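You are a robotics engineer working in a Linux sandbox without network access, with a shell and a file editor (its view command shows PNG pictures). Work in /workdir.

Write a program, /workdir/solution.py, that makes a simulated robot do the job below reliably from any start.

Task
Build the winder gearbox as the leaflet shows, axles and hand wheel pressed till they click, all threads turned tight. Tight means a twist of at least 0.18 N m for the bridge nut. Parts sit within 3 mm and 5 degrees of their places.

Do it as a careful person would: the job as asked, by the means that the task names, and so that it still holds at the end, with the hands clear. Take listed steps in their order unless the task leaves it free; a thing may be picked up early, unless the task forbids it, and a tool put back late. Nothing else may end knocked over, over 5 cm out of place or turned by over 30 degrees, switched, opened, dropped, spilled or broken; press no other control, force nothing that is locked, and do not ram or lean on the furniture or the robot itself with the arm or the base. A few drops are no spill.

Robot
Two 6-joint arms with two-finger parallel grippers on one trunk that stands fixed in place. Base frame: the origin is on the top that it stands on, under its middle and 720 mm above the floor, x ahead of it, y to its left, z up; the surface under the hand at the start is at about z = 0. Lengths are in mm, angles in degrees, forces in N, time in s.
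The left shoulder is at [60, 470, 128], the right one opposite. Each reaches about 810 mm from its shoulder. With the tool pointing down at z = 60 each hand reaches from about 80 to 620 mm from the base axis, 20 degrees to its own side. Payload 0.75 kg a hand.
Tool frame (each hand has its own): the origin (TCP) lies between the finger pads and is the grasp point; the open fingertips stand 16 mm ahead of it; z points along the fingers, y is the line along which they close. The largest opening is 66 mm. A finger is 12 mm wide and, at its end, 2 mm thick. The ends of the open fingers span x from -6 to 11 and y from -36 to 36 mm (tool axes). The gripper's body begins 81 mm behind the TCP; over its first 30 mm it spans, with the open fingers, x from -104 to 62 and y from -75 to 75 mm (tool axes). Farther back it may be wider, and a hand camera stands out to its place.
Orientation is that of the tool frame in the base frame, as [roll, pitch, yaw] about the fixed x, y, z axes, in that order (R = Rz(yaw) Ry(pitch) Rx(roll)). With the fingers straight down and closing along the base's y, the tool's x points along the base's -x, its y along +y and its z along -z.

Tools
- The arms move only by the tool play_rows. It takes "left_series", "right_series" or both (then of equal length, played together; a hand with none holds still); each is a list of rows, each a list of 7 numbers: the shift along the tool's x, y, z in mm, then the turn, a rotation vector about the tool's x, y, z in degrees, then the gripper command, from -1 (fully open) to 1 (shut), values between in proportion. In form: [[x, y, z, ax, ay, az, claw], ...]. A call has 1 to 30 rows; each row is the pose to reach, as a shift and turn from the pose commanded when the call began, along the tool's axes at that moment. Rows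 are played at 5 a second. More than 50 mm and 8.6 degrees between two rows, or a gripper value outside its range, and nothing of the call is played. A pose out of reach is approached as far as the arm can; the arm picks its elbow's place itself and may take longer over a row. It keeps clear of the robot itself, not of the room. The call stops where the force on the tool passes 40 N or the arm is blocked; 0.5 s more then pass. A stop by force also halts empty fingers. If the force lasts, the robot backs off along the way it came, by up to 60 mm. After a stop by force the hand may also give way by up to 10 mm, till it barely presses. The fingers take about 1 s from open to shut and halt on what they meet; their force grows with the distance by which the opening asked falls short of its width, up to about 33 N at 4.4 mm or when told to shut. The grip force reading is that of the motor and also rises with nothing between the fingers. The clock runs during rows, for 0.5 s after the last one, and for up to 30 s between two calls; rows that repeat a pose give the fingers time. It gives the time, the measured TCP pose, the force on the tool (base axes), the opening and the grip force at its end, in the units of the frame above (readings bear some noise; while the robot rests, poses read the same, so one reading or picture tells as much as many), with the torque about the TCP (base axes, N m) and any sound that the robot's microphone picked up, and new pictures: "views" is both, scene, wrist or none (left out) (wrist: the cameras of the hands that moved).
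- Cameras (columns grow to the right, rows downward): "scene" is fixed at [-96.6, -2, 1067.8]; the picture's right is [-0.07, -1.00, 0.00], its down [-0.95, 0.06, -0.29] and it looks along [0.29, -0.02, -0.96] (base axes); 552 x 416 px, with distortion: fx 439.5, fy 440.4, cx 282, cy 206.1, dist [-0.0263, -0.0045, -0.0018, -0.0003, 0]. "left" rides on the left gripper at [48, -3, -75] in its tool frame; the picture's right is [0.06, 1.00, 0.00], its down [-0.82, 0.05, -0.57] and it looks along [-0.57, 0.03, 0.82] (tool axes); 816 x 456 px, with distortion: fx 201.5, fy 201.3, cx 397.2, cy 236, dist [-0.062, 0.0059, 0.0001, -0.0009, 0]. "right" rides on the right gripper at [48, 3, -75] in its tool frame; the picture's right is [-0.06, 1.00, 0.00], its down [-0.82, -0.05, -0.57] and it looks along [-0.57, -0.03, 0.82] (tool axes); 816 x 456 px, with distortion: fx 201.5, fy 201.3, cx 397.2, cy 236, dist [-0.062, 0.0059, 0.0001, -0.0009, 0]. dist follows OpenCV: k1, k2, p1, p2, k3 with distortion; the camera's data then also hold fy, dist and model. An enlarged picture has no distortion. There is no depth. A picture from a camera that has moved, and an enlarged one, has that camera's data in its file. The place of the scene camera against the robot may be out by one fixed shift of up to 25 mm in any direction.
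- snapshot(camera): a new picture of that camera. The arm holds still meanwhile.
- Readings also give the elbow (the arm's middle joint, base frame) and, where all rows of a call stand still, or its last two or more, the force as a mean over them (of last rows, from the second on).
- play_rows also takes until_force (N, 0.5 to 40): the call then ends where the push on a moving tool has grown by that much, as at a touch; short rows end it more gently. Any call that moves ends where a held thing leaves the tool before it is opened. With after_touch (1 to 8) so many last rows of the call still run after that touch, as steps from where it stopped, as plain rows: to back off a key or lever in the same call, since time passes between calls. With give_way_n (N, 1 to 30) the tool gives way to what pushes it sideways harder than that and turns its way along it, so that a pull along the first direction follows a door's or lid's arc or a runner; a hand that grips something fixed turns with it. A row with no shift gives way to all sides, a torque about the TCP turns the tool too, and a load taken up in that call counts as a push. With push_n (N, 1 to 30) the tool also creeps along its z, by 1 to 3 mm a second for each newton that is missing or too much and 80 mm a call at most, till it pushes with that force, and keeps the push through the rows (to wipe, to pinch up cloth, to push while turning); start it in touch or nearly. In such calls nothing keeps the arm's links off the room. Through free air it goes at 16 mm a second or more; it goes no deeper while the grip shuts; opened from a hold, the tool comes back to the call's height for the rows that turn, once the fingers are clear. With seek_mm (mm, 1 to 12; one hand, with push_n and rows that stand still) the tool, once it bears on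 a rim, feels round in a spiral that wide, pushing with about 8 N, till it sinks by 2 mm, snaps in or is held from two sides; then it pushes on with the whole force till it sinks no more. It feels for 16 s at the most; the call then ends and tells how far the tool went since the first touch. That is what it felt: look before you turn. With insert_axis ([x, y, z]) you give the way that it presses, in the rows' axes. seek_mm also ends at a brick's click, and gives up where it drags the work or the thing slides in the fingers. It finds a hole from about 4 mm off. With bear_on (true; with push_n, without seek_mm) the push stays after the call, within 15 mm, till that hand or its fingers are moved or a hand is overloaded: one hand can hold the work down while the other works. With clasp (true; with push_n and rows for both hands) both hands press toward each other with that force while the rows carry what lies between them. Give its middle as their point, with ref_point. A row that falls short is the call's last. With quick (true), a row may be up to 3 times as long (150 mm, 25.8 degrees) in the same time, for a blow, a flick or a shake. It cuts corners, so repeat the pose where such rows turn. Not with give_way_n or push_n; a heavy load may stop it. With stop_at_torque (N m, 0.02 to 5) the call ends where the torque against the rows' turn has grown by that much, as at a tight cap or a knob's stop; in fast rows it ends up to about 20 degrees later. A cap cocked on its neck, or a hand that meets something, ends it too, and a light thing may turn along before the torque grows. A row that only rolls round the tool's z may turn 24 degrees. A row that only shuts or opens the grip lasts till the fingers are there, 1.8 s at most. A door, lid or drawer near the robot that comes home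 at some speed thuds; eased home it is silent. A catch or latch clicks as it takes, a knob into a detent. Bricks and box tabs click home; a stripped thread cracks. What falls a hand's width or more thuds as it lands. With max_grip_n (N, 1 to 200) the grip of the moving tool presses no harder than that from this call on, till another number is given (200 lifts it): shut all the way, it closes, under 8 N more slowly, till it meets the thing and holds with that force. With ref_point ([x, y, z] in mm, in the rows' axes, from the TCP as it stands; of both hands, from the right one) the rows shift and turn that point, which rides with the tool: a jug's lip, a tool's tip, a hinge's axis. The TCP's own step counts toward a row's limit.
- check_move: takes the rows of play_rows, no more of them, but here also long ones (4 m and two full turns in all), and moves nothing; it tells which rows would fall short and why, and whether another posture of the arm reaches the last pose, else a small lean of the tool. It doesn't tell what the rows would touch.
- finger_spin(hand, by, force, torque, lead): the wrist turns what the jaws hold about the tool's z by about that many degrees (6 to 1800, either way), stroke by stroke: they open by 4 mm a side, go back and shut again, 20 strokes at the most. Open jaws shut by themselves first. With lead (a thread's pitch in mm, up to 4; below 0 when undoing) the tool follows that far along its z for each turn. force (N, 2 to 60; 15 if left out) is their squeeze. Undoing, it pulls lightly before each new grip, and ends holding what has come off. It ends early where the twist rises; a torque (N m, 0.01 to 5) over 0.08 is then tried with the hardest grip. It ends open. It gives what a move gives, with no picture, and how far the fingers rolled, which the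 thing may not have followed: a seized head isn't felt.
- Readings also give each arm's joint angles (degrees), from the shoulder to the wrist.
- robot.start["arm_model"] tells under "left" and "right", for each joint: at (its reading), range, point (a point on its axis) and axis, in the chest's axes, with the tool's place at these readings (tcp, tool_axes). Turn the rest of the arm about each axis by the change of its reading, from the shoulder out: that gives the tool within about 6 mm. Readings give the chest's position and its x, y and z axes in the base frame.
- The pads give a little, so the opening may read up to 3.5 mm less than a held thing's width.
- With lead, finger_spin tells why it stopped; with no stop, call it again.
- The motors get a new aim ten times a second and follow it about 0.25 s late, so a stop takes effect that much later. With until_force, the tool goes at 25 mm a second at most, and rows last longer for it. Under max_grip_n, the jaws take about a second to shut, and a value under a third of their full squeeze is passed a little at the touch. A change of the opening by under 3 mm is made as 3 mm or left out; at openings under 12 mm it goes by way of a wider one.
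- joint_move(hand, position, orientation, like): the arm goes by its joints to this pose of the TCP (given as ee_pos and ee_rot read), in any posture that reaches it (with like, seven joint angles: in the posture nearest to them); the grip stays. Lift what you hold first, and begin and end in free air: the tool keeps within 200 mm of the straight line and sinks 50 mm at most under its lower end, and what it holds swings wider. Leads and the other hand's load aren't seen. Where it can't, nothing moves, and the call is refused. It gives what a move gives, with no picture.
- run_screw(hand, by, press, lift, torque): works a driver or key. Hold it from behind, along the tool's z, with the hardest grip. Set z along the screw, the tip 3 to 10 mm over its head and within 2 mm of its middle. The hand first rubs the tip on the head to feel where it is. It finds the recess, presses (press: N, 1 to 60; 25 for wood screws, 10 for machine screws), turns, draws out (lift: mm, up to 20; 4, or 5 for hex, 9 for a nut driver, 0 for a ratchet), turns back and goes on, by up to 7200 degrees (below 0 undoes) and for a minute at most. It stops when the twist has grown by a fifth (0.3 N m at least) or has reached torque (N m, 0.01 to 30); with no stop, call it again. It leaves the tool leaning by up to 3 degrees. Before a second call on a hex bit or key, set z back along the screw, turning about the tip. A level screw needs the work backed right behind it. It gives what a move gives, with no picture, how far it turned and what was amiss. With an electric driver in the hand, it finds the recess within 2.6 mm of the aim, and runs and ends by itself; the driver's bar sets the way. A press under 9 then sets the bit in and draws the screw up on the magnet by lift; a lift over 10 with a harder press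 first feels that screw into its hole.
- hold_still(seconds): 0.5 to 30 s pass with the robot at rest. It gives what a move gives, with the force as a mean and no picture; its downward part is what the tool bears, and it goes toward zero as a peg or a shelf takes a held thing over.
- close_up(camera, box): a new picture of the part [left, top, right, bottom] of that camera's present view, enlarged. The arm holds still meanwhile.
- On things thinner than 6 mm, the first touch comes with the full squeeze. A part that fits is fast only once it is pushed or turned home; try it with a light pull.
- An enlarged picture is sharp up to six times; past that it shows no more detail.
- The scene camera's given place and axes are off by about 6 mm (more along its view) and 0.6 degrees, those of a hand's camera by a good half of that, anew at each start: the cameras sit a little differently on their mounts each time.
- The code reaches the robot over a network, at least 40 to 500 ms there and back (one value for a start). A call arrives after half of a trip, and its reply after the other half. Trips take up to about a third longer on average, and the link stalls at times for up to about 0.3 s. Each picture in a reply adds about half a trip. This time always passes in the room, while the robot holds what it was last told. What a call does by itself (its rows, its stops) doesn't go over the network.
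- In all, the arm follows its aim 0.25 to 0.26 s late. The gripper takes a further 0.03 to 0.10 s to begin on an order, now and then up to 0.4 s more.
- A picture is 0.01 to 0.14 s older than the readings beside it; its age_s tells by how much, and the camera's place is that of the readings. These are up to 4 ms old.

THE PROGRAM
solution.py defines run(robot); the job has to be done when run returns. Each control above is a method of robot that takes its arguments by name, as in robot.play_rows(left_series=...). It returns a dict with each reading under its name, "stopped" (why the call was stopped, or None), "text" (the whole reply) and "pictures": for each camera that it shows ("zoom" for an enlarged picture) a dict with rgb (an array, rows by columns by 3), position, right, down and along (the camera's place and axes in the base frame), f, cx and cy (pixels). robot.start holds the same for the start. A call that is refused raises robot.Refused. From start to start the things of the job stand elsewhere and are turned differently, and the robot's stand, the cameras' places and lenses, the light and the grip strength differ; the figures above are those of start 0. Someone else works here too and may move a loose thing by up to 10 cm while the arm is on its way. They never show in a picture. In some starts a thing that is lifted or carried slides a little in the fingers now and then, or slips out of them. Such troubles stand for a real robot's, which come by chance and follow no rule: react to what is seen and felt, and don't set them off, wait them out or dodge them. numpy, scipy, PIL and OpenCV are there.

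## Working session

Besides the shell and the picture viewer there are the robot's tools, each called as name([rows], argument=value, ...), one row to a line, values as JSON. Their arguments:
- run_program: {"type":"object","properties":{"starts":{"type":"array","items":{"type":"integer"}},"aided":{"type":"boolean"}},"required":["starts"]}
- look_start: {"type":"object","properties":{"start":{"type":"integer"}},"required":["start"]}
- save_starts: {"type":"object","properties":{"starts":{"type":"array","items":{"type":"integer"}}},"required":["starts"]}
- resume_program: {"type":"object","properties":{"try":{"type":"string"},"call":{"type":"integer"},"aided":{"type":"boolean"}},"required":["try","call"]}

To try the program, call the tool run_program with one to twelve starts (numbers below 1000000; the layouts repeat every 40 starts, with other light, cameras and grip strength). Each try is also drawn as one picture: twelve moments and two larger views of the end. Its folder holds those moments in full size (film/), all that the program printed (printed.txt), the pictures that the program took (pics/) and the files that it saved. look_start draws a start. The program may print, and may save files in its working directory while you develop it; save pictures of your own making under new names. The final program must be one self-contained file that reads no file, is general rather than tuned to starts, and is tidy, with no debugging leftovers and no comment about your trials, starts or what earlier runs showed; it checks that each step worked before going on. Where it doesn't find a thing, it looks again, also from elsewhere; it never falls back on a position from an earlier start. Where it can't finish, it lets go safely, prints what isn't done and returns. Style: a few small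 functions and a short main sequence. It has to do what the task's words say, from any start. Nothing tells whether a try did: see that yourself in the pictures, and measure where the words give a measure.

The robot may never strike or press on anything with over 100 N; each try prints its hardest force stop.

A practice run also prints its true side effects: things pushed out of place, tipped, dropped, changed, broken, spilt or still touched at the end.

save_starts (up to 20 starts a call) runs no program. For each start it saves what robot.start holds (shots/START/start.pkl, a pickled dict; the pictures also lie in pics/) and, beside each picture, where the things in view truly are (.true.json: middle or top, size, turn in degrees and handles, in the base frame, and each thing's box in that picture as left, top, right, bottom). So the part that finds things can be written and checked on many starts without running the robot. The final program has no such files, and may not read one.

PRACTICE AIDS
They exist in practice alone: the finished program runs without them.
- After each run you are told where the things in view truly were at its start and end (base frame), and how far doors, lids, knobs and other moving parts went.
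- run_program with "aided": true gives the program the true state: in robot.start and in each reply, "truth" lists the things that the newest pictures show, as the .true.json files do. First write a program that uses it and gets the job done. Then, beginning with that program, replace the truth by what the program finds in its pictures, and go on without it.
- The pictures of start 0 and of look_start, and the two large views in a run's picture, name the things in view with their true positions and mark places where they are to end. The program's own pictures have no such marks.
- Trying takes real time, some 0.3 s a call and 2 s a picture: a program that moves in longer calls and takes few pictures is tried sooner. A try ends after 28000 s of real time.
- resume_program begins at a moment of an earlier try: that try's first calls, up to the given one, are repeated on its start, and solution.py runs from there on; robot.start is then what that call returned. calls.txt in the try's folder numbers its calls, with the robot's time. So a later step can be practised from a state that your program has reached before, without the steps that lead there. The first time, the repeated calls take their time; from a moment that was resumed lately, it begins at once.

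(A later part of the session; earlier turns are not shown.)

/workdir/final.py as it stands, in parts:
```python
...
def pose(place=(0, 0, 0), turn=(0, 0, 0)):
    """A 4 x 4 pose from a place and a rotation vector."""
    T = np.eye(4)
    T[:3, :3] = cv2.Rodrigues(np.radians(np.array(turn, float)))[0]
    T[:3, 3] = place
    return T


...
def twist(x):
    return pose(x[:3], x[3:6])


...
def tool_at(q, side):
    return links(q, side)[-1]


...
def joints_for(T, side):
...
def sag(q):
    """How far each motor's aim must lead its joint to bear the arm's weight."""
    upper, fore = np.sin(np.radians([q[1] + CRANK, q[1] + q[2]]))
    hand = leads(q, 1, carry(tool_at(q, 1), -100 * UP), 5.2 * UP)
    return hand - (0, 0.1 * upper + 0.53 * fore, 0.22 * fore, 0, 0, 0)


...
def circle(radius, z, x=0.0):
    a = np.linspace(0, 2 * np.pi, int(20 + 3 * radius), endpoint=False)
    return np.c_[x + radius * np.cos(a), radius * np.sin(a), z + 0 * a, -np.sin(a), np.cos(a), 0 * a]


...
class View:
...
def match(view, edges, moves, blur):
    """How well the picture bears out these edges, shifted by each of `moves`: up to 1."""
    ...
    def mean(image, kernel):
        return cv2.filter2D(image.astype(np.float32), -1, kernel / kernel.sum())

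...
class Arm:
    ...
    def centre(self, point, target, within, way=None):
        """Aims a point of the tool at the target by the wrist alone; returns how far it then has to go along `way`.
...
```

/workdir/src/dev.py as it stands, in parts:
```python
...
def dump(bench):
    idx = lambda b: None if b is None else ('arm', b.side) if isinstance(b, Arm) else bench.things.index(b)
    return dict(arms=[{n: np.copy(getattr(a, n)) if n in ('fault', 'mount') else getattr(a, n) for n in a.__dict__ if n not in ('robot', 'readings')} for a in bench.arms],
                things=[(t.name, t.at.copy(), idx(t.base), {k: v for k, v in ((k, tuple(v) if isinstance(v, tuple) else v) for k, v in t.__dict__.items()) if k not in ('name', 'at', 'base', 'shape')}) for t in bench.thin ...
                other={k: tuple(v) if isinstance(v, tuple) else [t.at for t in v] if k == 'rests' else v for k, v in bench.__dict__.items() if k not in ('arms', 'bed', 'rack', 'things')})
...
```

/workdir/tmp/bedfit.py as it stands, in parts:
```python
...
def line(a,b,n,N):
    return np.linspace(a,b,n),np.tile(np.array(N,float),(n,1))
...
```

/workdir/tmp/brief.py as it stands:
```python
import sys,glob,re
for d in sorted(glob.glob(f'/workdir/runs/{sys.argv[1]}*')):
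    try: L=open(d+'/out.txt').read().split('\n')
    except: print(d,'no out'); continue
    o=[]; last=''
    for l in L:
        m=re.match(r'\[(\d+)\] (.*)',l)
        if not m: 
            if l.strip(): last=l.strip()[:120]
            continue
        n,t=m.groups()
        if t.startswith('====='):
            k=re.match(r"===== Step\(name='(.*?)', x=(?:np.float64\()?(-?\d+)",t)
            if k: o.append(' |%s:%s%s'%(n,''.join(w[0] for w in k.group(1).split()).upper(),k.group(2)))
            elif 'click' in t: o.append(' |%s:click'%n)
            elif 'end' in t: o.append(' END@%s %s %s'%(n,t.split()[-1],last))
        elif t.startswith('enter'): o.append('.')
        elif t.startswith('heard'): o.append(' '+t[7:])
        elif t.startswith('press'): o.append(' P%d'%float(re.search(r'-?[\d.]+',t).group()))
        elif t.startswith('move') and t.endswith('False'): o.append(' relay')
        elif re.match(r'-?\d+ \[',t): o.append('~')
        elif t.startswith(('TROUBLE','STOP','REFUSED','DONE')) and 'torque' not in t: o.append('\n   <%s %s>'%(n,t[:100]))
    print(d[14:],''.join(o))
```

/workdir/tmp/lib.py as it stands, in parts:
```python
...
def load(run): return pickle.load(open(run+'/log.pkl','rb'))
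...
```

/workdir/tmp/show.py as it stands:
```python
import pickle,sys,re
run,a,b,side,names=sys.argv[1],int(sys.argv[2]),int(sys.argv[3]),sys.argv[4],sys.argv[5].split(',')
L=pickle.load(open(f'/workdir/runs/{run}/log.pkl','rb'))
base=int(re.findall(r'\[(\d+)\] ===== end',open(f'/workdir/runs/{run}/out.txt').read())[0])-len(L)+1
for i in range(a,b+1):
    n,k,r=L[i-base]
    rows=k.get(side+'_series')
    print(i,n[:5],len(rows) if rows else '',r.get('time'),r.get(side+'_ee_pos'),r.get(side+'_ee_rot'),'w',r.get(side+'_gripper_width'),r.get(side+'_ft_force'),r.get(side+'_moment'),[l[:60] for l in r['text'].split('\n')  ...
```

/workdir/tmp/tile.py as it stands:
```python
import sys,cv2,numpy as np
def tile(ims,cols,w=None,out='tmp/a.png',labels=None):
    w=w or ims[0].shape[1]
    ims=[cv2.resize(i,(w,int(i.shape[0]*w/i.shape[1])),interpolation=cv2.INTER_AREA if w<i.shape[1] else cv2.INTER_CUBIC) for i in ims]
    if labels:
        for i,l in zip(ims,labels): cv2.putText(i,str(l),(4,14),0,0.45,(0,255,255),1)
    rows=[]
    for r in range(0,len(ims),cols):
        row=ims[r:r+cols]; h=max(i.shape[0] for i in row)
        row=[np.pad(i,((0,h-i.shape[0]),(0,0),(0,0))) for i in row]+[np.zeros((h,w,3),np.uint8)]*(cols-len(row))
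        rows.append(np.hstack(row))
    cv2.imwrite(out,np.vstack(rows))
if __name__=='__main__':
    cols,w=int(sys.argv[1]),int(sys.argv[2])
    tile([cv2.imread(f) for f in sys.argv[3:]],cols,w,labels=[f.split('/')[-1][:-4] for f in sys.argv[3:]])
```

```bash
cd /workdir && python3 tmp/brief.py 088 | cut -c1-600
```

```text
088_start12  |73:A72. snap |99:A36. snap |120:A0. snap |151:A-36. snap |177:A-72.. snap |217:SS0. |237:MS36 pop. |257:click P36 snap |268:LS72. pop |289:click P72 snap |302:IG-72 relay. |351:DG-36 pop. pop |377:click P-36 snap P0 P36 P72
   <447 TROUBLE loose> |447:DG0. |473:DG36 pop. |494:click P36 snap |502:OG72 pop. pop |530:click P72 snap P36 snap |563:P-115. |588:P115
   <597 TROUBLE the left arm does not reach> |623:P115. |652:B0. pop |672:click P0 P36 P-36 pop P-36 P72
   <776 TROUBLE loose> |776:click P0 P36 P-36 P72
   <853 TROUBLE loose> |853:N-115. |928:N115.
   <1006 STOP stopped in row 3 (left hand): the held thing left the tool; the commanded pose is now the measu>
   <1010 TROUBLE the bed is not where it was>
   <1040 TROUBLE the nut is not where it was>
   <1070 TROUBLE the nut is not where it was>
   <1102 TROUBLE the nut is not where it was> |1146:HW-72 relay
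   <1152 TROUBLE the hand wheel is not where it was> |1179:HW-72 relay
   <1210 TROUBLE the bed is not where it was>
   <1222 TROUBLE undone ['fitting the hand wheel', 'clicking every axle and the hand wheel home']> END@1222 2298.20 
088_start16  |71:A72. snap |99:A36. snap |127:A0. snap |152:A-36. snap |179:A-72. snap |207:SS0 pop. |229:click P0 snap |246:MS36. pop |271:click P36 snap |282:LS72 relay pop. |330:click P72 snap |345:IG-72 relay.
   <392 TROUBLE the input gear is not on its seat> |417:IG-72
   <417 TROUBLE the input gear is not to be seen> |443:IG-72
   <443 TROUBLE the input gear is not to be seen> |469:IG-72
   <469 TROUBLE the input gear is not to be seen> |495:IG-72
   <495 TROUBLE the input gear is not to be seen> |521:IG-72
   <521 TROUBLE the input gear is not to be seen> |547:IG-72
   <547 TROUBLE the input gear is not to be seen>
   <552 TROUBLE undone ['fitting the input gear', 'fitting the double gear']> END@552 1187.10 
088_start22  |84:A72. snap |109:A36. snap |132:A0. snap |155:A-36. snap |175:A-72. snap |202:SS0. |229:MS36 pop. |249:click P36 snap |258:LS72 pop. |278:click P72 snap |293:IG-72 relay. |335:DG-36 relay pop. pop |382:click P-36 snap P0 P36 pop snap P36 pop P36 snap P72
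   <486 TROUBLE loose> |486:DG0. |511:DG36
   <511 TROUBLE the double gear is not to be seen> |543:DG36 pop. |563:click P36 snap |574:OG72 pop. |597:click P72 snap |610:P-115. |635:P115. |657:B0..........
   <777 TROUBLE the bridge does not go on> |811:B0..........
   <928 TROUBLE the bridge does not go on> |962:B0..........
   <1088 TROUBLE the bridge does not go on> |1122:B0..........
   <1237 TROUBLE the bridge does not go on> |1271:B0..........
   <1349 TROUBLE the bridge does not go on> |1383:B0..........
   <1492 TROUBLE the bridge does not go on>
   <1505 TROUBLE undone ['fitting the bridge', 'fitting the nut']> END@1505 2618.60 
088_start27  |71:A72. snap |99:A36. snap |124:A0. snap |150:A-36. snap |176:A-72. snap |205:SS0. |225:MS36 pop. |244:click P36 snap |256:LS72 pop. |282:click P72 snap |295:IG-72 relay. |335:DG-36 pop. |356:click P-36 snap |369:DG0. |390:DG36. pop |410:click P36 snap |422:OG72 pop. |443:click P72 snap |454:P-115. |475:P115. |503:B0. |522:N-115. |592:N115 relay. |681:HW-72 relay |722:click P-72 snap
   <741 DONE> END@741 1597.10 
088_start28  |114:A72 relay.. snap |159:A36. snap |192:A0. snap |217:A-36. snap |242:A-72. snap |265:SS0. |291:MS36
   <291 TROUBLE the medium spacer is not to be seen> |326:MS36 pop. |347:click P36 snap |363:LS72 relay pop. |405:click P72 snap |415:IG-72. |441:DG-36 pop. snap pop |472:click P-36 snap |483:DG0. |505:DG36 pop. |532:click P36 snap |550:OG72 pop. |570:click P72 snap |580:P-115. |601:P115. |624:B0. |653:N-115. |735:N115 relay. |824:HW-72 relay |869:click P-72 snap
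   <889 DONE> END@889 1764.50 
088_start30  |72:A72. snap |92:A36. snap |115:A0. snap |143:A-36. snap |176:A-72. snap |201:SS0. |228:MS36. pop |248:click P36 snap |259:LS72 relay pop. |303:click P72 snap |313:IG-72 relay. |352:DG-36 pop. |379:click P-36 snap |394:DG0. |418:DG36 pop. |440:click P36 snap |450:OG72 pop. |471:click P72 snap |485:P-115. |514:P115 relay. |554:B0. |573:N-115. |645:N115 relay. |736:HW-72 relay |781:click P-72 snap
   <800 DONE> END@800 1573.20 
088_start31  |71:A72. snap |97:A36. snap |126:A0. snap |151:A-36. snap |178:A-72. snap |208:SS0 pop. |234:click P0 snap |247:MS36 pop. |268:click P36 snap |281:LS72 relay pop. |329:click P72 snap |339:IG-72 relay. |383:DG-36 pop. |407:click P-36 snap |424:DG0 pop. |445:click P0 snap |460:DG36 pop. |479:click P36 snap |493:OG72 pop. |512:click P72 snap |523:P-115. |544:P115 relay. |590:B0. |611:N-115. |696:N115 relay. |786:HW-72 relay |843:click P-72 snap
   <859 DONE> END@859 1777.40 
088_start32  |107:A-72..........
   <245 TROUBLE the axle does not go on> |259:A-72. snap |276:A-36. snap |303:A0. snap |334:A36. snap |361:A72.. snap |390:SS0
   <390 TROUBLE the short spacer is not to be seen> |433:SS0. |454:MS36 pop. |477:click P36 snap |487:LS72. |506:IG-72. |528:DG-36 pop. |549:click P-36 snap |560:DG0. |582:DG36 relay pop. snap |621:OG72 relay pop. |661:click P72 snap |672:P-115. |695:P115. |722:B0. |747:N-115 relay. |844:N115. |925:HW-72 |959:click P-72 snap
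   <988 DONE> END@988 2033.80 
```

```bash
cd /workdir && grep -n "bridge" runs/088_start22/out.txt | cut -c1-170 | head -30; n=$(grep "move bridge" runs/088_start22/out.txt | head -1 | sed 's/^\[\([0-9]*\).*/\1/'); awk -F'[][]' -v n=$n '($2>=n && $2<=n+75)' runs/088_start22/out.txt | grep -v "  centre\|  bear" | cut -c1-170 | head -70
```

```text
16:[58] found bridge 0.56 [388.96 -24.61  12.  ] -91.70
461:[539] found bridge 0.31 [388.25 -24.3   12.  ] -91.70
583:[657] ===== Step(name='bridge', x=0, z=64, entry=78) t 1250.40
584:[657] move bridge [388.25 -24.3   12.  ] 2.45 right (8, np.float64(-91.70000000000002), np.float64(-72.93226016482294)) True
715:[777] SLIP? the bridge does not go on 29.30
716:[777] TROUBLE the bridge does not go on
720:[811] found bridge 0.51 [392.96 -21.48  12.  ] -91.70
724:[811] ===== Step(name='bridge', x=0, z=64, entry=78) t 1483.30
725:[811] move bridge [392.96 -21.48  12.  ] 2.18 right (8, np.float64(-91.70000000000002), np.float64(-72.94158697204612)) True
853:[928] SLIP? the bridge does not go on 29.30
854:[928] TROUBLE the bridge does not go on
858:[962] found bridge 0.53 [390.74 -21.22  12.  ] -91.00
862:[962] ===== Step(name='bridge', x=0, z=64, entry=78) t 1729.10
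863:[962] move bridge [390.74 -21.22  12.  ] 2.14 right (8, np.float64(-91.00000000000001), np.float64(-72.92337636049038)) True
999:[1088] SLIP? the bridge does not go on 29.30
1000:[1088] TROUBLE the bridge does not go on
1004:[1122] found bridge 0.54 [390.   -21.75  12.  ] -91.00
1008:[1122] ===== Step(name='bridge', x=0, z=64, entry=78) t 1986.10
1009:[1122] move bridge [390.   -21.75  12.  ] 2.13 right (8, np.float64(-91.00000000000001), np.float64(-72.88365780664948)) True
1134:[1237] SLIP? the bridge does not go on 29.30
1135:[1237] TROUBLE the bridge does not go on
1139:[1271] found bridge 0.32 [391.4 -21.8  12. ] -91.00
1143:[1271] ===== Step(name='bridge', x=0, z=64, entry=78) t 2228.20
1144:[1271] move bridge [391.4 -21.8  12. ] 2.14 right (8, np.float64(-91.00000000000001), np.float64(-72.89975438958398)) True
1237:[1349] SLIP? the bridge does not go on 29.30
1238:[1349] TROUBLE the bridge does not go on
1242:[1383] found bridge 0.49 [395.33 -18.79  12.  ] -90.40
1246:[1383] ===== Step(name='bridge', x=0, z=64, entry=78) t 2426.40
1247:[1383] move bridge [395.33 -18.79  12.  ] 2.35 right (8, np.float64(-90.40000000000002), np.float64(-72.8692187690176)) True
1365:[1492] SLIP? the bridge does not go on 29.30
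[657]   fit see_bed 382 0.60 [-0.17  0.28 -0.13  0.02]
[657]   bed 0.78
[657] seated 0.81
[657] ===== Step(name='bridge', x=0, z=64, entry=78) t 1250.40
[657] move bridge [388.25 -24.3   12.  ] 2.45 right (8, np.float64(-91.70000000000002), np.float64(-72.93226016482294)) True
[661] unhindered 6 0
[662]   fit settle 344 1.00 [ 0.2   0.12 -0.12 -0.18]
[664]   fit settle 329 1.00 [ 0.1   0.18 -0.14 -0.05]
[666] gripped 29.30 [-0.28 -1.02  0.66]
[668] ===== held t 1271.60
[671]   fit see_held 323 0.84 [-0.15  0.27 -0.04  0.01]
[671] held 0.85 0.84 [-0.01 -0.01 -0.01] [-0.15 -0.27  0.06]
[671]   fit see_bed 111 0.18 [-0.   -0.66 -0.    0.61]
[671]   fit see_bed 105 0.26 [-0.   -0.4   0.16 -0.36]
[671]   bed 0.36
[678] enter [ 0.39  0.74 14.5   0.17  0.11] F [2.6, 6.2, 9.7] w 29.30
[679] coax [ 0.31  0.79 14.51  0.36  0.42] F [5.7, 12.4, 8.4] w 29.30
[680] coax [ 0.25  0.84 14.53  0.55  0.62] F [6.8, 12.2, 9.1] w 29.30
[682] coax [ 0.47  0.28 14.44  0.65  0.73] F [-4.4, -9.1, 7.6] w 29.30
[683] coax [ 0.5   0.3  14.45  0.84  0.94] F [5.9, 12.1, 8.9] w 29.30
[685]   fit see_held 323 0.64 [-0.31 -0.1   0.06  0.07]
[685] held 0.79 0.79 [-0.01  0.13 -0.07] [-0.82  0.1   1.98]
[685]   fit see_bed 110 0.21 [ 0.01 -0.5  -0.06  0.39]
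[685]   fit see_bed 106 0.19 [ 0.   -0.32  0.06  0.21]
[685]   bed 0.36
[688] enter [-0.39  0.12 15.25 -0.52 -0.05] F [-5.3, -12.7, 4.0] w 29.30
[689] coax [-1.29  0.98 15.48 -0.23  0.16] F [5.3, 11.4, 8.6] w 29.30
[690] coax [-1.61  1.85 14.79 -0.03  0.26] F [2.5, 5.4, 3.9] w 29.30
[692]   fit see_held 324 0.58 [ 0.3   0.15 -0.06  0.07]
[692] held 0.81 0.75 [-0.01 -0.17 -0.07] [ 0.81 -0.15 -2.98]
[692]   fit see_bed 112 0.24 [-0.53 -0.16  0.11  0.2 ]
[692]   fit see_bed 107 0.99 [-0.02 -1.18  0.37 -0.86]
[692]   bed 0.96
[700] enter [-2.47  1.34 17.6   0.19 -0.34] F [1.0, 3.1, 10.3] w 29.30
[700] gauge [-2.47  1.34 17.6   0.19 -0.34] F [1.0, 3.1, 10.3] w 29.30
[703]   fit see_held 323 0.65 [-0.17  0.04  0.05  0.09]
[703] held 0.80 0.72 [-0.01 -2.94 -0.09] [ 1.14 -0.04 -1.13]
[703]   fit see_bed 113 0.99 [-0.09  0.44  0.29 -0.05]
[703]   bed 0.95
[713] enter [ 1.69  0.42 14.53 -0.9  -0.52] F [-0.6, -3.5, 6.3] w 29.30
[714] coax [ 1.26  0.78 14.54 -0.71 -0.22] F [3.7, 9.2, 8.2] w 29.30
[715] coax [ 0.8   1.61 14.66 -0.32  0.19] F [6.0, 13.1, 8.2] w 29.30
[717] coax [ 0.65  1.92 14.68 -0.12  0.2 ] F [2.7, 6.8, 12.2] w 29.30
[719]   fit see_held 323 0.46 [ 0.22 -0.19  0.05 -0.08]
[719] held 0.70 0.69 [ 0.01 -0.13  0.08] [ 0.21  0.19 -0.07]
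[719]   fit see_bed 117 0.98 [ 0.34  0.38 -0.01 -0.1 ]
[719]   bed 0.94
[723] enter [-0.24 -1.   14.66 -0.11  0.02] F [-6.5, -13.7, 3.0] w 29.30
[724] coax [-0.34 -0.95 14.67 -0.01  0.03] F [2.4, 5.4, 6.0] w 29.30
[725] coax [-0.34 -0.95 14.67 -0.01  0.03] F [2.6, 3.9, 6.0] w 29.30
[727] coax [ 0.28 -1.19 14.57 -0.   -0.17] F [-4.3, -10.7, 8.1] w 29.30
[728] coax [ 0.12 -1.14 14.57  0.09  0.03] F [6.5, 14.2, 7.1] w 29.30
[730]   fit see_held 322 0.50 [-0.26  0.09 -0.01 -0.2 ]
[730] held 0.78 0.69 [ 0.01 -2.78  0.2 ] [ 0.12 -0.09 -0.  ]
[730]   fit see_bed 117 1.00 [0.   0.2  0.16 0.03]
[730]   bed 0.95
```

```bash
cd /workdir && ls runs/088_start22/m6[5-9]* ; python3 tmp/show.py 088_start22 661 680 right bridge bed | cut -c1-250; python3 tmp/tile.py 2 900 runs/088_start22/m662_settle.jpg runs/088_start22/m671_held.jpg runs/088_start22/m671_see_bed.jpg runs/088_start22/m703_see_bed.jpg
```

```text
runs/088_start22/m657_see_bed.jpg
runs/088_start22/m662_settle.jpg
runs/088_start22/m664_settle.jpg
runs/088_start22/m671_held.jpg
runs/088_start22/m671_see_bed.jpg
runs/088_start22/m671_see_held.jpg
runs/088_start22/m685_held.jpg
runs/088_start22/m685_see_bed.jpg
runs/088_start22/m685_see_held.jpg
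runs/088_start22/m692_held.jpg
runs/088_start22/m692_see_bed.jpg
runs/088_start22/m692_see_held.jpg
661 check 8 None None None w None None None  [('bridge', [398.0, -28.0, 15.0], 0)]
662 close  None None None w None None None  [('bridge', [398.0, -28.0, 15.0], 0)]
663 play_ 8 1265.5 [400.1, -29.4, 46.5] [178.3, 8.0, -92.3] w 41.8 [1.5, 1.4, 4.1] [-0.13, 0.05, -0.08]  [('bridge', [398.0, -28.0, 15.0], 0)]
664 close  None None None w None None None  [('bridge', [398.0, -28.0, 15.0], 0)]
665 play_ 4 1267.3 [399.2, -30.2, 30.1] [178.2, 7.8, -92.4] w 41.8 [-1.4, -0.8, 3.5] [-0.12, 0.02, -0.04]  [('bridge', [398.0, -28.0, 15.0], 0)]
666 play_ 5 1269.3 [398.3, -29.5, 29.7] [177.9, 8.0, -92.4] w 29.3 [-8.4, -10.3, 3.4] [0.24, -0.12, -0.02]  [('bridge', [398.0, -28.0, 15.0], 0)]
667 play_ 2 1270.3 [398.7, -29.4, 46.3] [177.8, 7.7, -92.6] w 29.3 [0.4, 1.2, -6.2] [0.05, -0.08, 0.03]  [('bridge', [398.0, -28.0, 32.0], 0)]
668 play_ 3 1271.6 [399.1, -29.7, 110.5] [177.8, 7.5, -92.4] w 29.3 [1.0, 0.0, -5.8] [0.09, 0.0, 0.1]  [('bridge', [398.0, -28.0, 96.0], 0)]
669 play_ 5 1273.2 [281.0, 48.8, 134.1] [178.2, 8.5, -73.2] w 29.3 [-9.0, -18.1, -6.0] [0.0, -0.05, -0.13]  [('bridge', [280.0, 52.0, 120.0], 1)]
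670 play_ 6 1275.0 [283.0, 49.8, 111.7] [178.3, 7.9, -73.0] w 29.3 [0.5, 2.6, 3.2] [-0.12, 0.06, -0.13]  [('bridge', [282.0, 52.0, 97.0], 0)]
671 close  None None None w None None None  [('bridge', [282.0, 52.0, 97.0], 0)]
672 play_ 5 1279.2 [280.8, 49.3, 96.1] [177.9, 8.0, -72.5] w 29.3 [4.4, 10.9, 2.1] [-0.12, -0.02, -0.12]  [('bridge', [280.0, 52.0, 82.0], 0)]
673 play_ 2 1280.2 [280.7, 49.2, 96.0] [177.9, 8.0, -72.5] w 29.3 [4.5, 9.7, 2.2] [-0.11, 0.02, -0.13]  [('bridge', [280.0, 52.0, 81.0], 0)]
674 play_ 2 1281.2 [280.8, 49.3, 96.0] [177.9, 8.1, -72.3] w 29.3 [1.5, 5.9, 1.2] [-0.24, 0.1, -0.15]  [('bridge', [280.0, 52.0, 81.0], 0)]
675 play_ 2 1282.2 [282.8, 50.7, 95.9] [178.5, 8.2, -72.2] w 29.3 [3.9, 8.3, 2.1] [-0.1, 0.12, 0.01]  [('bridge', [282.0, 53.0, 81.0], 1)]
676 play_ 2 1283.2 [282.2, 49.7, 96.0] [178.3, 8.0, -72.2] w 29.3 [-0.3, -1.0, -0.7] [0.27, -0.01, 0.01]  [('bridge', [281.0, 52.0, 81.0], 0)]
677 play_ 2 1284.3 [281.8, 49.7, 96.1] [178.2, 8.1, -72.2] w 29.3 [4.7, 9.6, 2.3] [-0.11, -0.06, 0.01]  [('bridge', [281.0, 52.0, 81.0], 0)]
678 play_ 8 1286.5 [282.2, 50.2, 95.9] [178.3, 8.2, -72.2] w 29.3 [2.6, 6.2, 9.7] [-0.27, 0.16, 0.01]  [('bridge', [281.0, 53.0, 81.0], 0)]
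679 play_ 4 1287.9 [282.2, 50.2, 95.9] [178.5, 8.5, -72.3] w 29.3 [5.7, 12.4, 8.4] [-0.32, 0.06, 0.0]  [('bridge', [281.0, 53.0, 81.0], 0)]
680 play_ 4 1289.3 [282.2, 50.2, 95.9] [178.7, 8.7, -72.3] w 29.3 [6.8, 12.2, 9.1] [-0.29, 0.1, -0.02]  [('bridge', [281.0, 53.0, 81.0], 1)]
```

View /workdir/tmp/a.png

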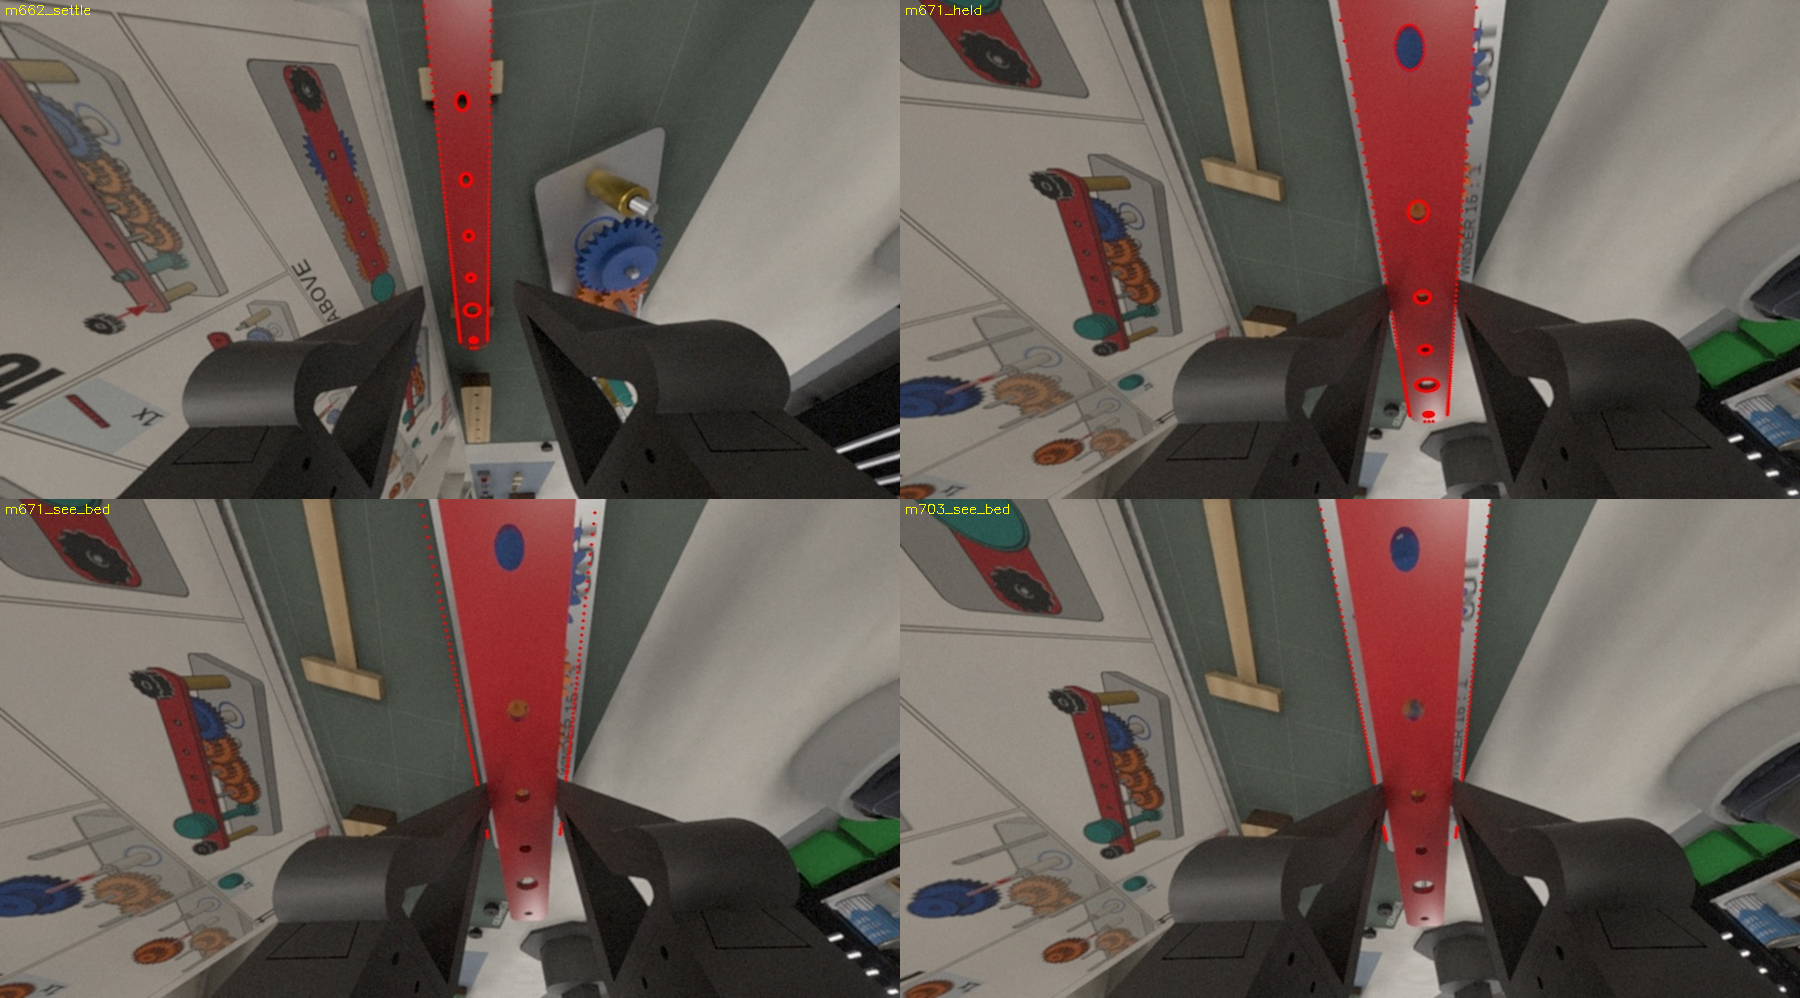

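```bash
cd /workdir && cat > tmp/t123.py <<'EOF'
import pickle,re,sys,glob,numpy as np
np.set_printoptions(suppress=True,precision=1,floatmode='fixed',sign=' ')
for r in sorted(sum((glob.glob('runs/%s*'%a) for a in sys.argv[1:]),[])):
    try: L=pickle.load(open(r+'/log.pkl','rb'))
    except Exception: continue
    on=False; k=0
    for l in open(r+'/out.txt'):
        if '===== Step' in l: on="'bridge'" in l
        m=re.match(r"\[(\d+)\]   bed ([\d.]*)",l)
        if m: bs=m.group(2)
        m=re.match(r"\[(\d+)\] (enter) \[([^\]]*)\]",l)
        if m and on and k<12:
            n=int(m.group(1)); x=np.array([float(x) for x in m.group(3).split()]); k+=1
            get=lambda name:next(t for i in range(n,0,-1) for t in (L[i][2].get('truth') or []) if t['name']==name)
            bed,br=get('gearbox bed'),get('gearbox bridge'); a=np.radians(bed['yaw']); d=np.subtract(br['centre'],bed['centre'])
            print(r[5:],n,'est',x[:3],'true',np.array([d[0]*np.cos(a)+d[1]*np.sin(a),-d[0]*np.sin(a)+d[1]*np.cos(a)]),'yaw',br['yaw']-bed['yaw'],'bed',bs)
EOF
python3 tmp/t123.py 083 086 088; grep calibrated runs/088_start*/out.txt | cut -c1-260
```

```text
083_start13 502 est [-0.7  0.4  7.5] true [-1.0  1.0] yaw 0.0 bed 0.91
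083_start14 526 est [-0.8 -0.2  9.0] true [-0.9 -0.4] yaw 0.0 bed 0.88
083_start17 592 est [-0.4 -0.1  8.0] true [-0.9 -0.3] yaw 0.0 bed 0.92
083_start19 571 est [ 1.1 -0.2  8.1] true [ 0.0  0.0] yaw 1.0 bed 0.90
083_start20 626 est [ 0.5  0.7  7.6] true [ 1.0  1.0] yaw 0.0 bed 0.98
086_start18 600 est [ 0.9 -2.4 13.4] true [ 2.1 -1.9] yaw 0.0 bed 0.95
086_start18 612 est [-0.2 -0.2 12.2] true [ 2.0  0.1] yaw 0.0 bed 0.93
086_start21 825 est [ 0.8  0.4  7.0] true [ 0.5  0.8] yaw 0.0 bed 0.86
086_start22 664 est [  2.4   0.1  17.2] true [ 37.9   0.3] yaw 0.0 bed 0.98
086_start22 671 est [  1.4   0.9  14.1] true [ 35.1   1.2] yaw -1.0 bed 0.96
086_start22 679 est [-0.2 -0.7 13.4] true [32.6 -0.1] yaw -1.0 bed 0.95
086_start22 692 est [ 1.5 -0.5 12.1] true [ 32.9   0.9] yaw 0.0 bed 0.97
086_start22 704 est [  0.5   0.9  12.3] true [ 31.9   1.2] yaw -1.0 bed 0.96
086_start22 717 est [ 0.2 -1.1 11.8] true [31.3 -0.7] yaw -1.0 bed 0.98
086_start22 726 est [-2.9  0.7 12.0] true [ 28.8   1.2] yaw -1.0 bed 0.96
086_start22 743 est [  1.5   0.3  12.7] true [ 33.8   0.6] yaw -1.0 bed 0.98
086_start22 748 est [-3.2  0.6 12.9] true [ 28.8   1.2] yaw -1.0 bed 0.98
086_start22 753 est [ 5.1 -0.3 14.1] true [ 37.0   0.6] yaw 0.0 bed 0.97
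086_start22 782 est [-0.1  0.5 13.8] true [ 32.9   0.9] yaw 0.0 bed 0.97
086_start22 795 est [ 1.5 -0.5 13.6] true [34.5 -0.7] yaw -1.0 bed 0.98
086_start23 622 est [ 0.9  0.2  7.0] true [ 0.6  0.8] yaw 0.0 bed 0.83
086_start24 829 est [ 0.9  0.2  7.6] true [ 1.0  0.2] yaw 0.0 bed 0.86
086_start25 532 est [ 0.1  0.3  9.0] true [-1.0 -0.1] yaw 0.0 bed 0.99
086_start26 669 est [ 0.2  0.6  8.8] true [ 0.0 -0.0] yaw 0.0 bed 0.92
086_start29 627 est [ 0.2  0.8  8.8] true [ 0.1  1.0] yaw 0.0 bed 0.97
088_start12 667 est [-1.5  0.1  6.9] true [-0.9 -1.1] yaw 0.0 bed 0.89
088_start22 678 est [  0.4   0.7  14.5] true [ 2.2  3.5] yaw 0.0 bed 0.36
088_start22 688 est [-0.4  0.1 15.2] true [ 2.8  2.2] yaw 1.0 bed 0.36
088_start22 700 est [-2.5  1.3 17.6] true [ 6.6  1.0] yaw 0.0 bed 0.96
088_start22 713 est [  1.7   0.4  14.5] true [ 11.7   0.4] yaw -1.0 bed 0.95
088_start22 723 est [-0.2 -1.0 14.7] true [10.4 -0.2] yaw 0.0 bed 0.94
088_start22 740 est [  1.1   1.6  14.3] true [ 11.4   2.6] yaw -1.0 bed 0.95
088_start22 752 est [-1.9 -0.7 15.4] true [ 8.5  0.4] yaw 0.0 bed 0.96
088_start22 757 est [  1.9   1.2  14.7] true [ 12.0   1.4] yaw 0.0 bed 0.95
088_start22 768 est [-4.1  0.8 14.0] true [ 6.0  2.3] yaw 0.0 bed 0.95
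088_start22 777 est [  3.9   0.7  15.8] true [ 14.2   1.7] yaw 0.0 bed 0.93
088_start22 827 est [  0.4   0.9  15.6] true [ 10.7   0.7] yaw 0.0 bed 0.97
088_start22 839 est [-0.3  0.3 17.5] true [ 8.8  1.3] yaw 0.0 bed 0.97
088_start27 517 est [-0.9 -0.2  9.2] true [-0.8 -1.1] yaw 0.0 bed 0.99
088_start28 648 est [-0.5 -1.0  8.3] true [-1.0  0.1] yaw 0.0 bed 0.98
088_start30 568 est [ 0.8 -0.2  6.9] true [-0.0  0.0] yaw 0.0 bed 0.96
088_start31 606 est [ 0.7 -0.8  7.2] true [ 0.9 -1.1] yaw 0.0 bed 0.99
088_start32 741 est [ 0.6 -0.8 10.5] true [ 0.0 -0.0] yaw 0.0 bed 0.84
runs/088_start12/out.txt:[34] calibrated [0.99 0.94 0.94 0.88 0.96 0.97 0.96 0.96 0.94 0.97] [-0.45 -0.1   0.29  1.25  0.4  -0.09] [-0.94 -0.42  0.07  1.8   2.09 -2.78] [199.47  42.68   0.    -0.    -0.   -93.33]
runs/088_start16/out.txt:[33] calibrated [0.99 0.89 0.95 0.86 0.97 0.96 0.88 0.91 0.87 0.97] [ 0.59 -0.29  0.04  0.45  0.62  1.51] [-0.1  -0.3   0.04  2.06 -2.38  4.02] [299.65  -5.69   0.     0.     0.   -89.33]
runs/088_start22/out.txt:[33] calibrated [0.98 0.92 0.96 0.94 0.95 0.89 0.95 0.91 0.91 0.96] [-0.82  0.03  0.21  2.54  2.09  0.34] [ 2.1  -0.19  0.28 -1.4  -1.25  2.03] [268.22  58.17   0.     0.     0.   -72.87]
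runs/088_start27/out.txt:[33] calibrated [0.98 0.97 0.94 0.93 0.97 0.97 0.94 0.98 0.92 0.97] [ 0.09  0.06  0.27  0.57 -0.62  1.53] [-0.65  0.37 -0.36  1.83 -0.14 -1.02] [248.5   40.29   0.    -0.    -0.   -99.15]
runs/088_start28/out.txt:[33] calibrated [0.99 0.91 0.97 0.9  0.97 0.97 0.94 0.92 0.94 0.98] [ 0.37 -0.01 -0.19 -0.18 -0.36 -0.69] [ 0.46  0.34  0.04 -0.5  -2.92  1.02] [287.34 -23.48   0.     0.     0.   -86.06]
runs/088_start30/out.txt:[33] calibrated [0.95 0.94 0.96 0.89 0.97 0.98 0.94 0.9  0.93 0.97] [-1.18  0.7  -0.28  2.01 -0.4   0.97] [ 0.96  0.09  0.05 -2.46  0.55  1.57] [294.33  -2.75   0.    -0.    -0.   -93.02]
runs/088_start31/out.txt:[33] calibrated [0.98 0.92 0.94 0.9  0.98 0.98 0.93 0.96 0.93 0.97] [-0.7   1.06 -0.45  3.57  0.5  -2.97] [ 0.19  0.35 -0.34  1.   -1.43 -2.  ] [310.55  -5.75   0.     0.     0.   -84.8 ]
runs/088_start32/out.txt:[33] calibrated [0.98 0.89 0.94 0.93 0.93 0.93 0.91 0.91 0.92 0.97] [-0.39  0.39  0.17  0.66 -1.71  0.42] [-0.8  -0.03  0.26  0.47  0.76 -1.07] [235.65  47.21   0.     0.     0.   101.63]
```

```bash
cd /workdir && awk -F'[][]' '($2>=345 && $2<=395)' runs/088_start16/out.txt | grep -v "  bear" | cut -c1-170; python3 tmp/show.py 088_start16 368 392 left input | cut -c1-200
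```

```text
[345] ===== Step(name='input gear', x=-72.7, z=16, entry=70) t 657.50
[345] move input gear [ 196.09 -132.32    0.  ] 0.00 right (0, 255, 255) False
[347] unhindered 6 0
[348]   fit settle 372 0.69 [ 0.18 -0.18 -0.09  1.7 ]
[350]   fit settle 370 0.74 [-0.29 -0.18 -0.05  0.32]
[352] gripped 12.20 [ 0.76 -0.36 52.4 ]
[357]   fit see_held 339 0.75 [0.05 0.19 0.01 0.32]
[357] held 0.61 0.60 [-0.11  0.03 -0.32] [ 0.32  0.08 -0.01]
[362] move input gear [215.   0.   0.] 0.00 left (0, 105, 120) True
[366] unhindered 6 0
[367]   fit settle 373 0.80 [-0.04  0.31 -0.03  0.33]
[369]   fit settle 371 0.83 [-0.1  -0.15 -0.14  0.03]
[371] gripped 12.50 [ 0.1  -0.55 51.47]
[373] ===== held t 710.60
[377]   fit see_held 354 0.80 [ 0.01 -0.04  0.01  0.18]
[377] held 0.62 0.60 [ 0.02  0.08 -0.18] [-0.53  0.02  0.99]
[377]   fit see_bed 424 0.80 [0.58 0.24 0.18 0.07]
[377]   bed 0.80
[378]   centre [-1.37 -1.65]
[379]   centre [-0.59  1.59]
[380]   centre [-0.48  0.92]
[381]   centre [ 1.71 -3.14]
[382]   centre [ 0.93 -0.57]
[383]   centre [-0.78  0.23]
[384]   centre [-0.55  0.56]
[385]   centre [-0.71  1.95]
[387] enter [-1.38  1.92 50.36  0.94  0.4 ] F [-2.8, 5.6, 2.2] w 13.00
[388]   fit see_held 349 0.51 [ 0.09 -0.01  0.01  0.01]
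[388] held 0.64 0.55 [ -0.56   2.98 -22.51] [ 1.78  0.08 -0.08]
[392]   fit see_bed 538 0.84 [-0.09  0.04 -0.   -0.01]
[392]   bed 0.85
[392] seated 0.10
[392] TROUBLE the input gear is not on its seat
368 play_ 6 704.4 [209.1, -7.7, 89.9] [-179.5, 0.4, 106.0] w 26.7 [2.3, -1.0, 4.4] [0.1, 0.12, -0.05]  [('t gear', [209.0, -4.0, 34.0], 0)]
369 close  None None None w None None None  [('t gear', [209.0, -4.0, 34.0], 0)]
370 play_ 5 706.4 [209.5, -8.1, 66.6] [-179.5, 0.4, 106.0] w 26.7 [-0.2, -2.2, 4.5] [0.13, 0.09, 0.12]  [('t gear', [209.0, -4.0, 34.0], 0)]
371 play_ 4 708.2 [209.6, -7.9, 66.5] [-179.5, 0.3, 106.0] w 12.5 [0.2, -0.4, 4.4] [-0.1, -0.04, 0.03]  [('t gear', [210.0, -4.0, 34.0], 0)]
372 play_ 3 709.4 [209.1, -8.6, 85.2] [-179.4, -0.1, 105.9] w 12.5 [0.9, -0.3, -5.3] [-0.07, -0.05, 0.02]  [('t gear', [209.0, -4.0, 52.0], 1)]
373 play_ 3 710.6 [208.7, -9.6, 161.6] [-179.3, 0.0, 105.7] w 12.5 [-0.5, -1.3, -5.7] [-0.09, -0.05, -0.1]  [('t gear', [209.0, -5.0, 129.0], 1)]
374 play_ 4 712.2 [295.1, 55.9, 167.4] [-179.9, 0.1, 120.4] w 12.5 [8.0, -14.4, 2.4] [0.09, 0.07, -0.12]  [('t gear', [295.0, 61.0, 134.0], 0)]
375 play_ 6 714.0 [294.6, 58.3, 153.5] [-179.7, 0.3, 121.0] w 12.5 [7.2, -13.3, 1.8] [0.17, 0.03, -0.13]  [('t gear', [294.0, 63.0, 120.0], 0)]
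376 play_ 3 715.2 [294.7, 58.7, 153.6] [-179.5, 0.3, 121.3] w 13.4 [3.2, -5.9, -1.9] [-0.03, -0.15, -0.11]  [('t gear', [294.0, 63.0, 120.0], 0)]
377 close  None None None w None None None  [('t gear', [294.0, 63.0, 120.0], 0)]
378 play_ 5 719.7 [295.5, 60.8, 141.2] [-179.8, 0.3, 121.2] w 13.4 [4.8, -8.5, 2.5] [0.12, 0.11, 0.14]  [('t gear', [295.0, 65.0, 108.0], 0)]
379 play_ 2 720.8 [296.1, 58.4, 141.2] [-179.7, 1.0, 121.0] w 13.4 [0.5, -0.8, -1.3] [0.08, -0.02, 0.07]  [('t gear', [296.0, 62.0, 108.0], 1)]
380 play_ 2 721.8 [295.8, 58.7, 141.3] [-179.7, 0.8, 121.0] w 13.4 [1.8, -2.8, -0.4] [-0.1, -0.16, -0.07]  [('t gear', [296.0, 63.0, 108.0], 1)]
381 play_ 2 722.8 [292.9, 60.6, 141.3] [-179.2, 0.0, 121.0] w 13.4 [-2.3, 2.6, -2.4] [-0.1, -0.13, 0.03]  [('t gear', [292.0, 65.0, 108.0], 1)]
382 play_ 2 723.8 [294.4, 59.3, 141.6] [-179.3, 0.6, 121.0] w 13.4 [-2.4, 3.4, -1.5] [0.08, 0.13, 0.02]  [('t gear', [294.0, 63.0, 108.0], 1)]
383 play_ 2 724.9 [295.8, 59.3, 141.7] [-179.7, 0.7, 120.8] w 13.4 [-1.0, 2.2, -1.2] [0.08, 0.12, -0.02]  [('t gear', [296.0, 63.0, 108.0], 0)]
384 play_ 2 725.9 [295.7, 59.0, 141.8] [-179.7, 0.8, 120.8] w 13.4 [-1.3, 1.8, -2.1] [0.17, -0.01, -0.01]  [('t gear', [295.0, 63.0, 108.0], 0)]
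385 play_ 2 726.9 [296.4, 58.1, 141.6] [-179.7, 1.0, 120.8] w 13.4 [2.6, -3.7, 1.1] [0.19, -0.01, -0.05]  [('t gear', [296.0, 62.0, 108.0], 1)]
386 play_ 2 727.9 [293.8, 59.2, 142.0] [-179.2, 0.5, 120.8] w 13.4 [-1.0, 1.4, -1.1] [-0.13, -0.03, 0.01]  [('t gear', [293.0, 63.0, 108.0], 1)]
387 play_ 8 730.1 [294.0, 58.8, 133.9] [-179.2, -0.4, 120.9] w 13.0 [-2.8, 5.6, 2.2] [0.15, 0.07, 0.03]  [('t gear', [293.0, 63.0, 104.0], 1)]
388 close  None None None w None None None  [('t gear', [293.0, 63.0, 104.0], 1)]
389 play_ 1 732.9 [293.5, 59.7, 134.0] [-179.2, -0.7, 120.9] w 12.7 [-4.8, 6.7, -3.3] [-0.07, -0.14, 0.04]  [('t gear', [292.0, 64.0, 104.0], 1)]
390 play_ 3 734.4 [294.0, 59.5, 134.2] [-179.3, -0.6, 120.8] w 24.8 [-0.9, 1.5, -1.7] [0.17, 0.03, 0.04]  [('t gear', [198.0, 18.0, 10.0], 98)]
391 play_ 4 735.8 [294.6, 59.2, 150.8] [-179.4, -0.6, 120.8] w 24.8 [0.7, -2.6, -5.9] [-0.12, -0.01, -0.01]  [('t gear', [197.0, 18.0, 10.0], 98)]
392 close  None None None w None None None  [('t gear', [197.0, 18.0, 10.0], 98)]
```

```bash
cd /workdir && cat > tmp/t124.py <<'EOF'
import pickle,re,sys,glob,numpy as np,collections
src=''.join(open(f).read() for f in sorted(glob.glob('/workdir/src/[a-w]_*.py'))); exec(src)
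np.set_printoptions(suppress=True,precision=2,floatmode='fixed',sign=' ',linewidth=200)
def qof(r,name,side):
    return joints_for(pose(r[name+'_ee_pos'],Rotation.from_euler('xyz',r[name+'_ee_rot'],degrees=True).as_rotvec(degrees=True)),side)
ALL=[]
for r in sorted(sum((glob.glob('runs/%s*'%a) for a in sys.argv[1:]),[])):
    try: L=pickle.load(open(r+'/log.pkl','rb'))
    except Exception: continue
    GL=pickle.load(open(r+'/gl.pkl','rb'))
    seqs=[];last=-9
    for l in open(r+'/out.txt'):
        m=re.match(r"\[(\d+)\]   centre \[([^\]]*)\]",l)
        if m:
            n=int(m.group(1)); e=np.array([float(x) for x in m.group(2).split()])
            if n!=last+1 : seqs.append([])
            seqs[-1].append((n,e)); last=n
    its=[len(s) for s in seqs]; bad=sum(len(s)>=8 and norm(s[7][1])>0.6 for s in seqs)
    print(r[5:],'n',len(seqs),'mean its %.1f'%np.mean(its),'unconverged',bad,collections.Counter(its).most_common())
    for s in seqs:
        n0=s[0][0]; g=[g for g in GL if g['n']==n0]
        if not g: continue
        side=g[0]['side']; name='left' if side>0 else 'right'; cmd=tool_at(g[0]['c'],side)
        for n,e in s:
            if n+1>=len(L) or len(L[n+1][1].get(name+'_series',[]))!=2: break
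            before=joints_for(cmd,side)
            cmd=cmd@twist(np.array(L[n+1][1][name+'_series'][-1][:6])); a=joints_for(cmd,side)
            q0,q1=qof(L[n][2],name,side),qof(L[n+1][2],name,side)
            ALL.append((r[5:],n,side,before-q0-sag(q0),a-q0-sag(q0),q1-q0,e))
pickle.dump(ALL,open('tmp/centre.pkl','wb'))
for x in ALL:
    if x[0]=='088_start16' and 377<x[1]<387: print(x[1],'lead0',x[3][3:5],'lead1',x[4][3:5],'moved',x[5])
EOF
python3 tmp/t124.py 086 088
```

```text
086_start18 n 34 mean its 3.5 unconverged 6 [(1, 13), (8, 6), (2, 5), (3, 3), (6, 3), (5, 2), (7, 1), (4, 1)]
086_start21 n 32 mean its 4.7 unconverged 8 [(2, 9), (8, 7), (1, 4), (7, 3), (6, 3), (4, 2), (3, 2), (5, 1), (13, 1)]
086_start22 n 85 mean its 4.0 unconverged 11 [(1, 18), (8, 15), (2, 14), (4, 11), (3, 11), (5, 6), (7, 5), (6, 5)]
086_start23 n 31 mean its 4.0 unconverged 5 [(1, 8), (8, 7), (3, 5), (6, 4), (2, 4), (5, 2), (4, 1)]
086_start24 n 55 mean its 3.7 unconverged 6 [(1, 11), (2, 11), (3, 8), (4, 8), (8, 8), (5, 4), (6, 3), (7, 2)]
086_start25 n 27 mean its 4.6 unconverged 6 [(3, 6), (2, 6), (8, 5), (1, 4), (6, 2), (4, 2), (5, 1), (24, 1)]
086_start26 n 31 mean its 3.8 unconverged 4 [(5, 7), (1, 6), (3, 6), (2, 5), (8, 5), (4, 2)]
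086_start29 n 29 mean its 3.3 unconverged 3 [(1, 11), (2, 6), (3, 4), (8, 2), (6, 2), (7, 1), (5, 1), (18, 1), (4, 1)]
088_start12 n 39 mean its 3.8 unconverged 7 [(1, 10), (8, 9), (2, 7), (5, 5), (3, 5), (4, 3)]
088_start16 n 12 mean its 5.2 unconverged 2 [(5, 3), (7, 2), (1, 2), (6, 2), (8, 2), (4, 1)]
088_start22 n 85 mean its 4.4 unconverged 18 [(8, 21), (2, 16), (1, 12), (3, 12), (4, 9), (7, 6), (5, 5), (6, 4)]
088_start27 n 27 mean its 2.4 unconverged 1 [(1, 11), (2, 8), (3, 4), (8, 2), (5, 1), (6, 1)]
088_start28 n 28 mean its 4.4 unconverged 6 [(8, 7), (2, 6), (1, 4), (5, 3), (3, 3), (6, 2), (4, 2), (7, 1)]
088_start30 n 27 mean its 3.4 unconverged 3 [(1, 9), (2, 5), (4, 3), (8, 3), (5, 2), (7, 2), (3, 2), (6, 1)]
088_start31 n 29 mean its 3.9 unconverged 4 [(1, 9), (3, 4), (4, 4), (8, 4), (2, 4), (7, 2), (6, 1), (16, 1)]
088_start32 n 36 mean its 4.4 unconverged 6 [(8, 7), (1, 6), (5, 6), (2, 6), (3, 5), (7, 2), (4, 2), (6, 1), (13, 1)]
378 lead0 [ 0.13 -0.17] lead1 [-0.26 -0.62] moved [-0.05 -0.01  0.03 -0.09 -0.71  0.17]
379 lead0 [-0.17  0.10] lead1 [-0.40  0.54] moved [-0.01  0.06 -0.11 -0.00  0.25 -0.01]
380 lead0 [-0.40  0.28] lead1 [-0.60  0.58] moved [ 0.03 -0.07  0.11 -0.52  0.75  0.09]
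381 lead0 [-0.07 -0.18] lead1 [ 0.39 -0.95] moved [ 0.03 -0.05  0.03  0.11 -0.57  0.02]
382 lead0 [ 0.28 -0.37] lead1 [ 0.58 -0.59] moved [-0.02  0.08 -0.14  0.40 -0.03  0.12]
383 lead0 [ 0.17 -0.56] lead1 [-0.10 -0.56] moved [-0.03 -0.03  0.03  0.00 -0.10 -0.03]
384 lead0 [-0.10 -0.46] lead1 [-0.32 -0.25] moved [ 0.02  0.10 -0.11  0.00 -0.18  0.02]
385 lead0 [-0.32 -0.06] lead1 [-0.57  0.46] moved [ 0.01 -0.12  0.12 -0.51  0.50  0.08]
```

```bash
cd /workdir && cat > tmp/t125.py <<'EOF'
import pickle,numpy as np,cv2,collections
A=pickle.load(open('tmp/centre.pkl','rb'))
keys=collections.Counter((x[0],x[2]) for x in A).most_common(6)
tiles=[]
for j in (3,4):
  row=[]
  for (k,_) in keys:
    im=np.full((320,320,3),255,np.uint8); S=120
    for t in np.arange(-1,1.1,0.5):
        cv2.line(im,(int(160+S*t),0),(int(160+S*t),320),(220,220,220)); cv2.line(im,(0,int(160-S*t)),(320,int(160-S*t)),(220,220,220))
    cv2.line(im,(0,320),(320,0),(200,200,255))
    for x in A:
        if (x[0],x[2])==k:
            changed=abs(x[4][j]-x[3][j])>0.01
            cv2.circle(im,(int(160+S*x[4][j]),int(160-S*x[5][j])),2,(200,0,0) if changed else (0,160,0),-1)
    cv2.putText(im,'%s %d j%d'%(k[0],k[1],j),(4,14),0,0.45,(0,0,0)); row.append(im)
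  tiles.append(np.hstack(row))
cv2.imwrite('tmp/a.png',np.vstack(tiles))
EOF
python3 tmp/t125.py
```

```text
(no output)
```

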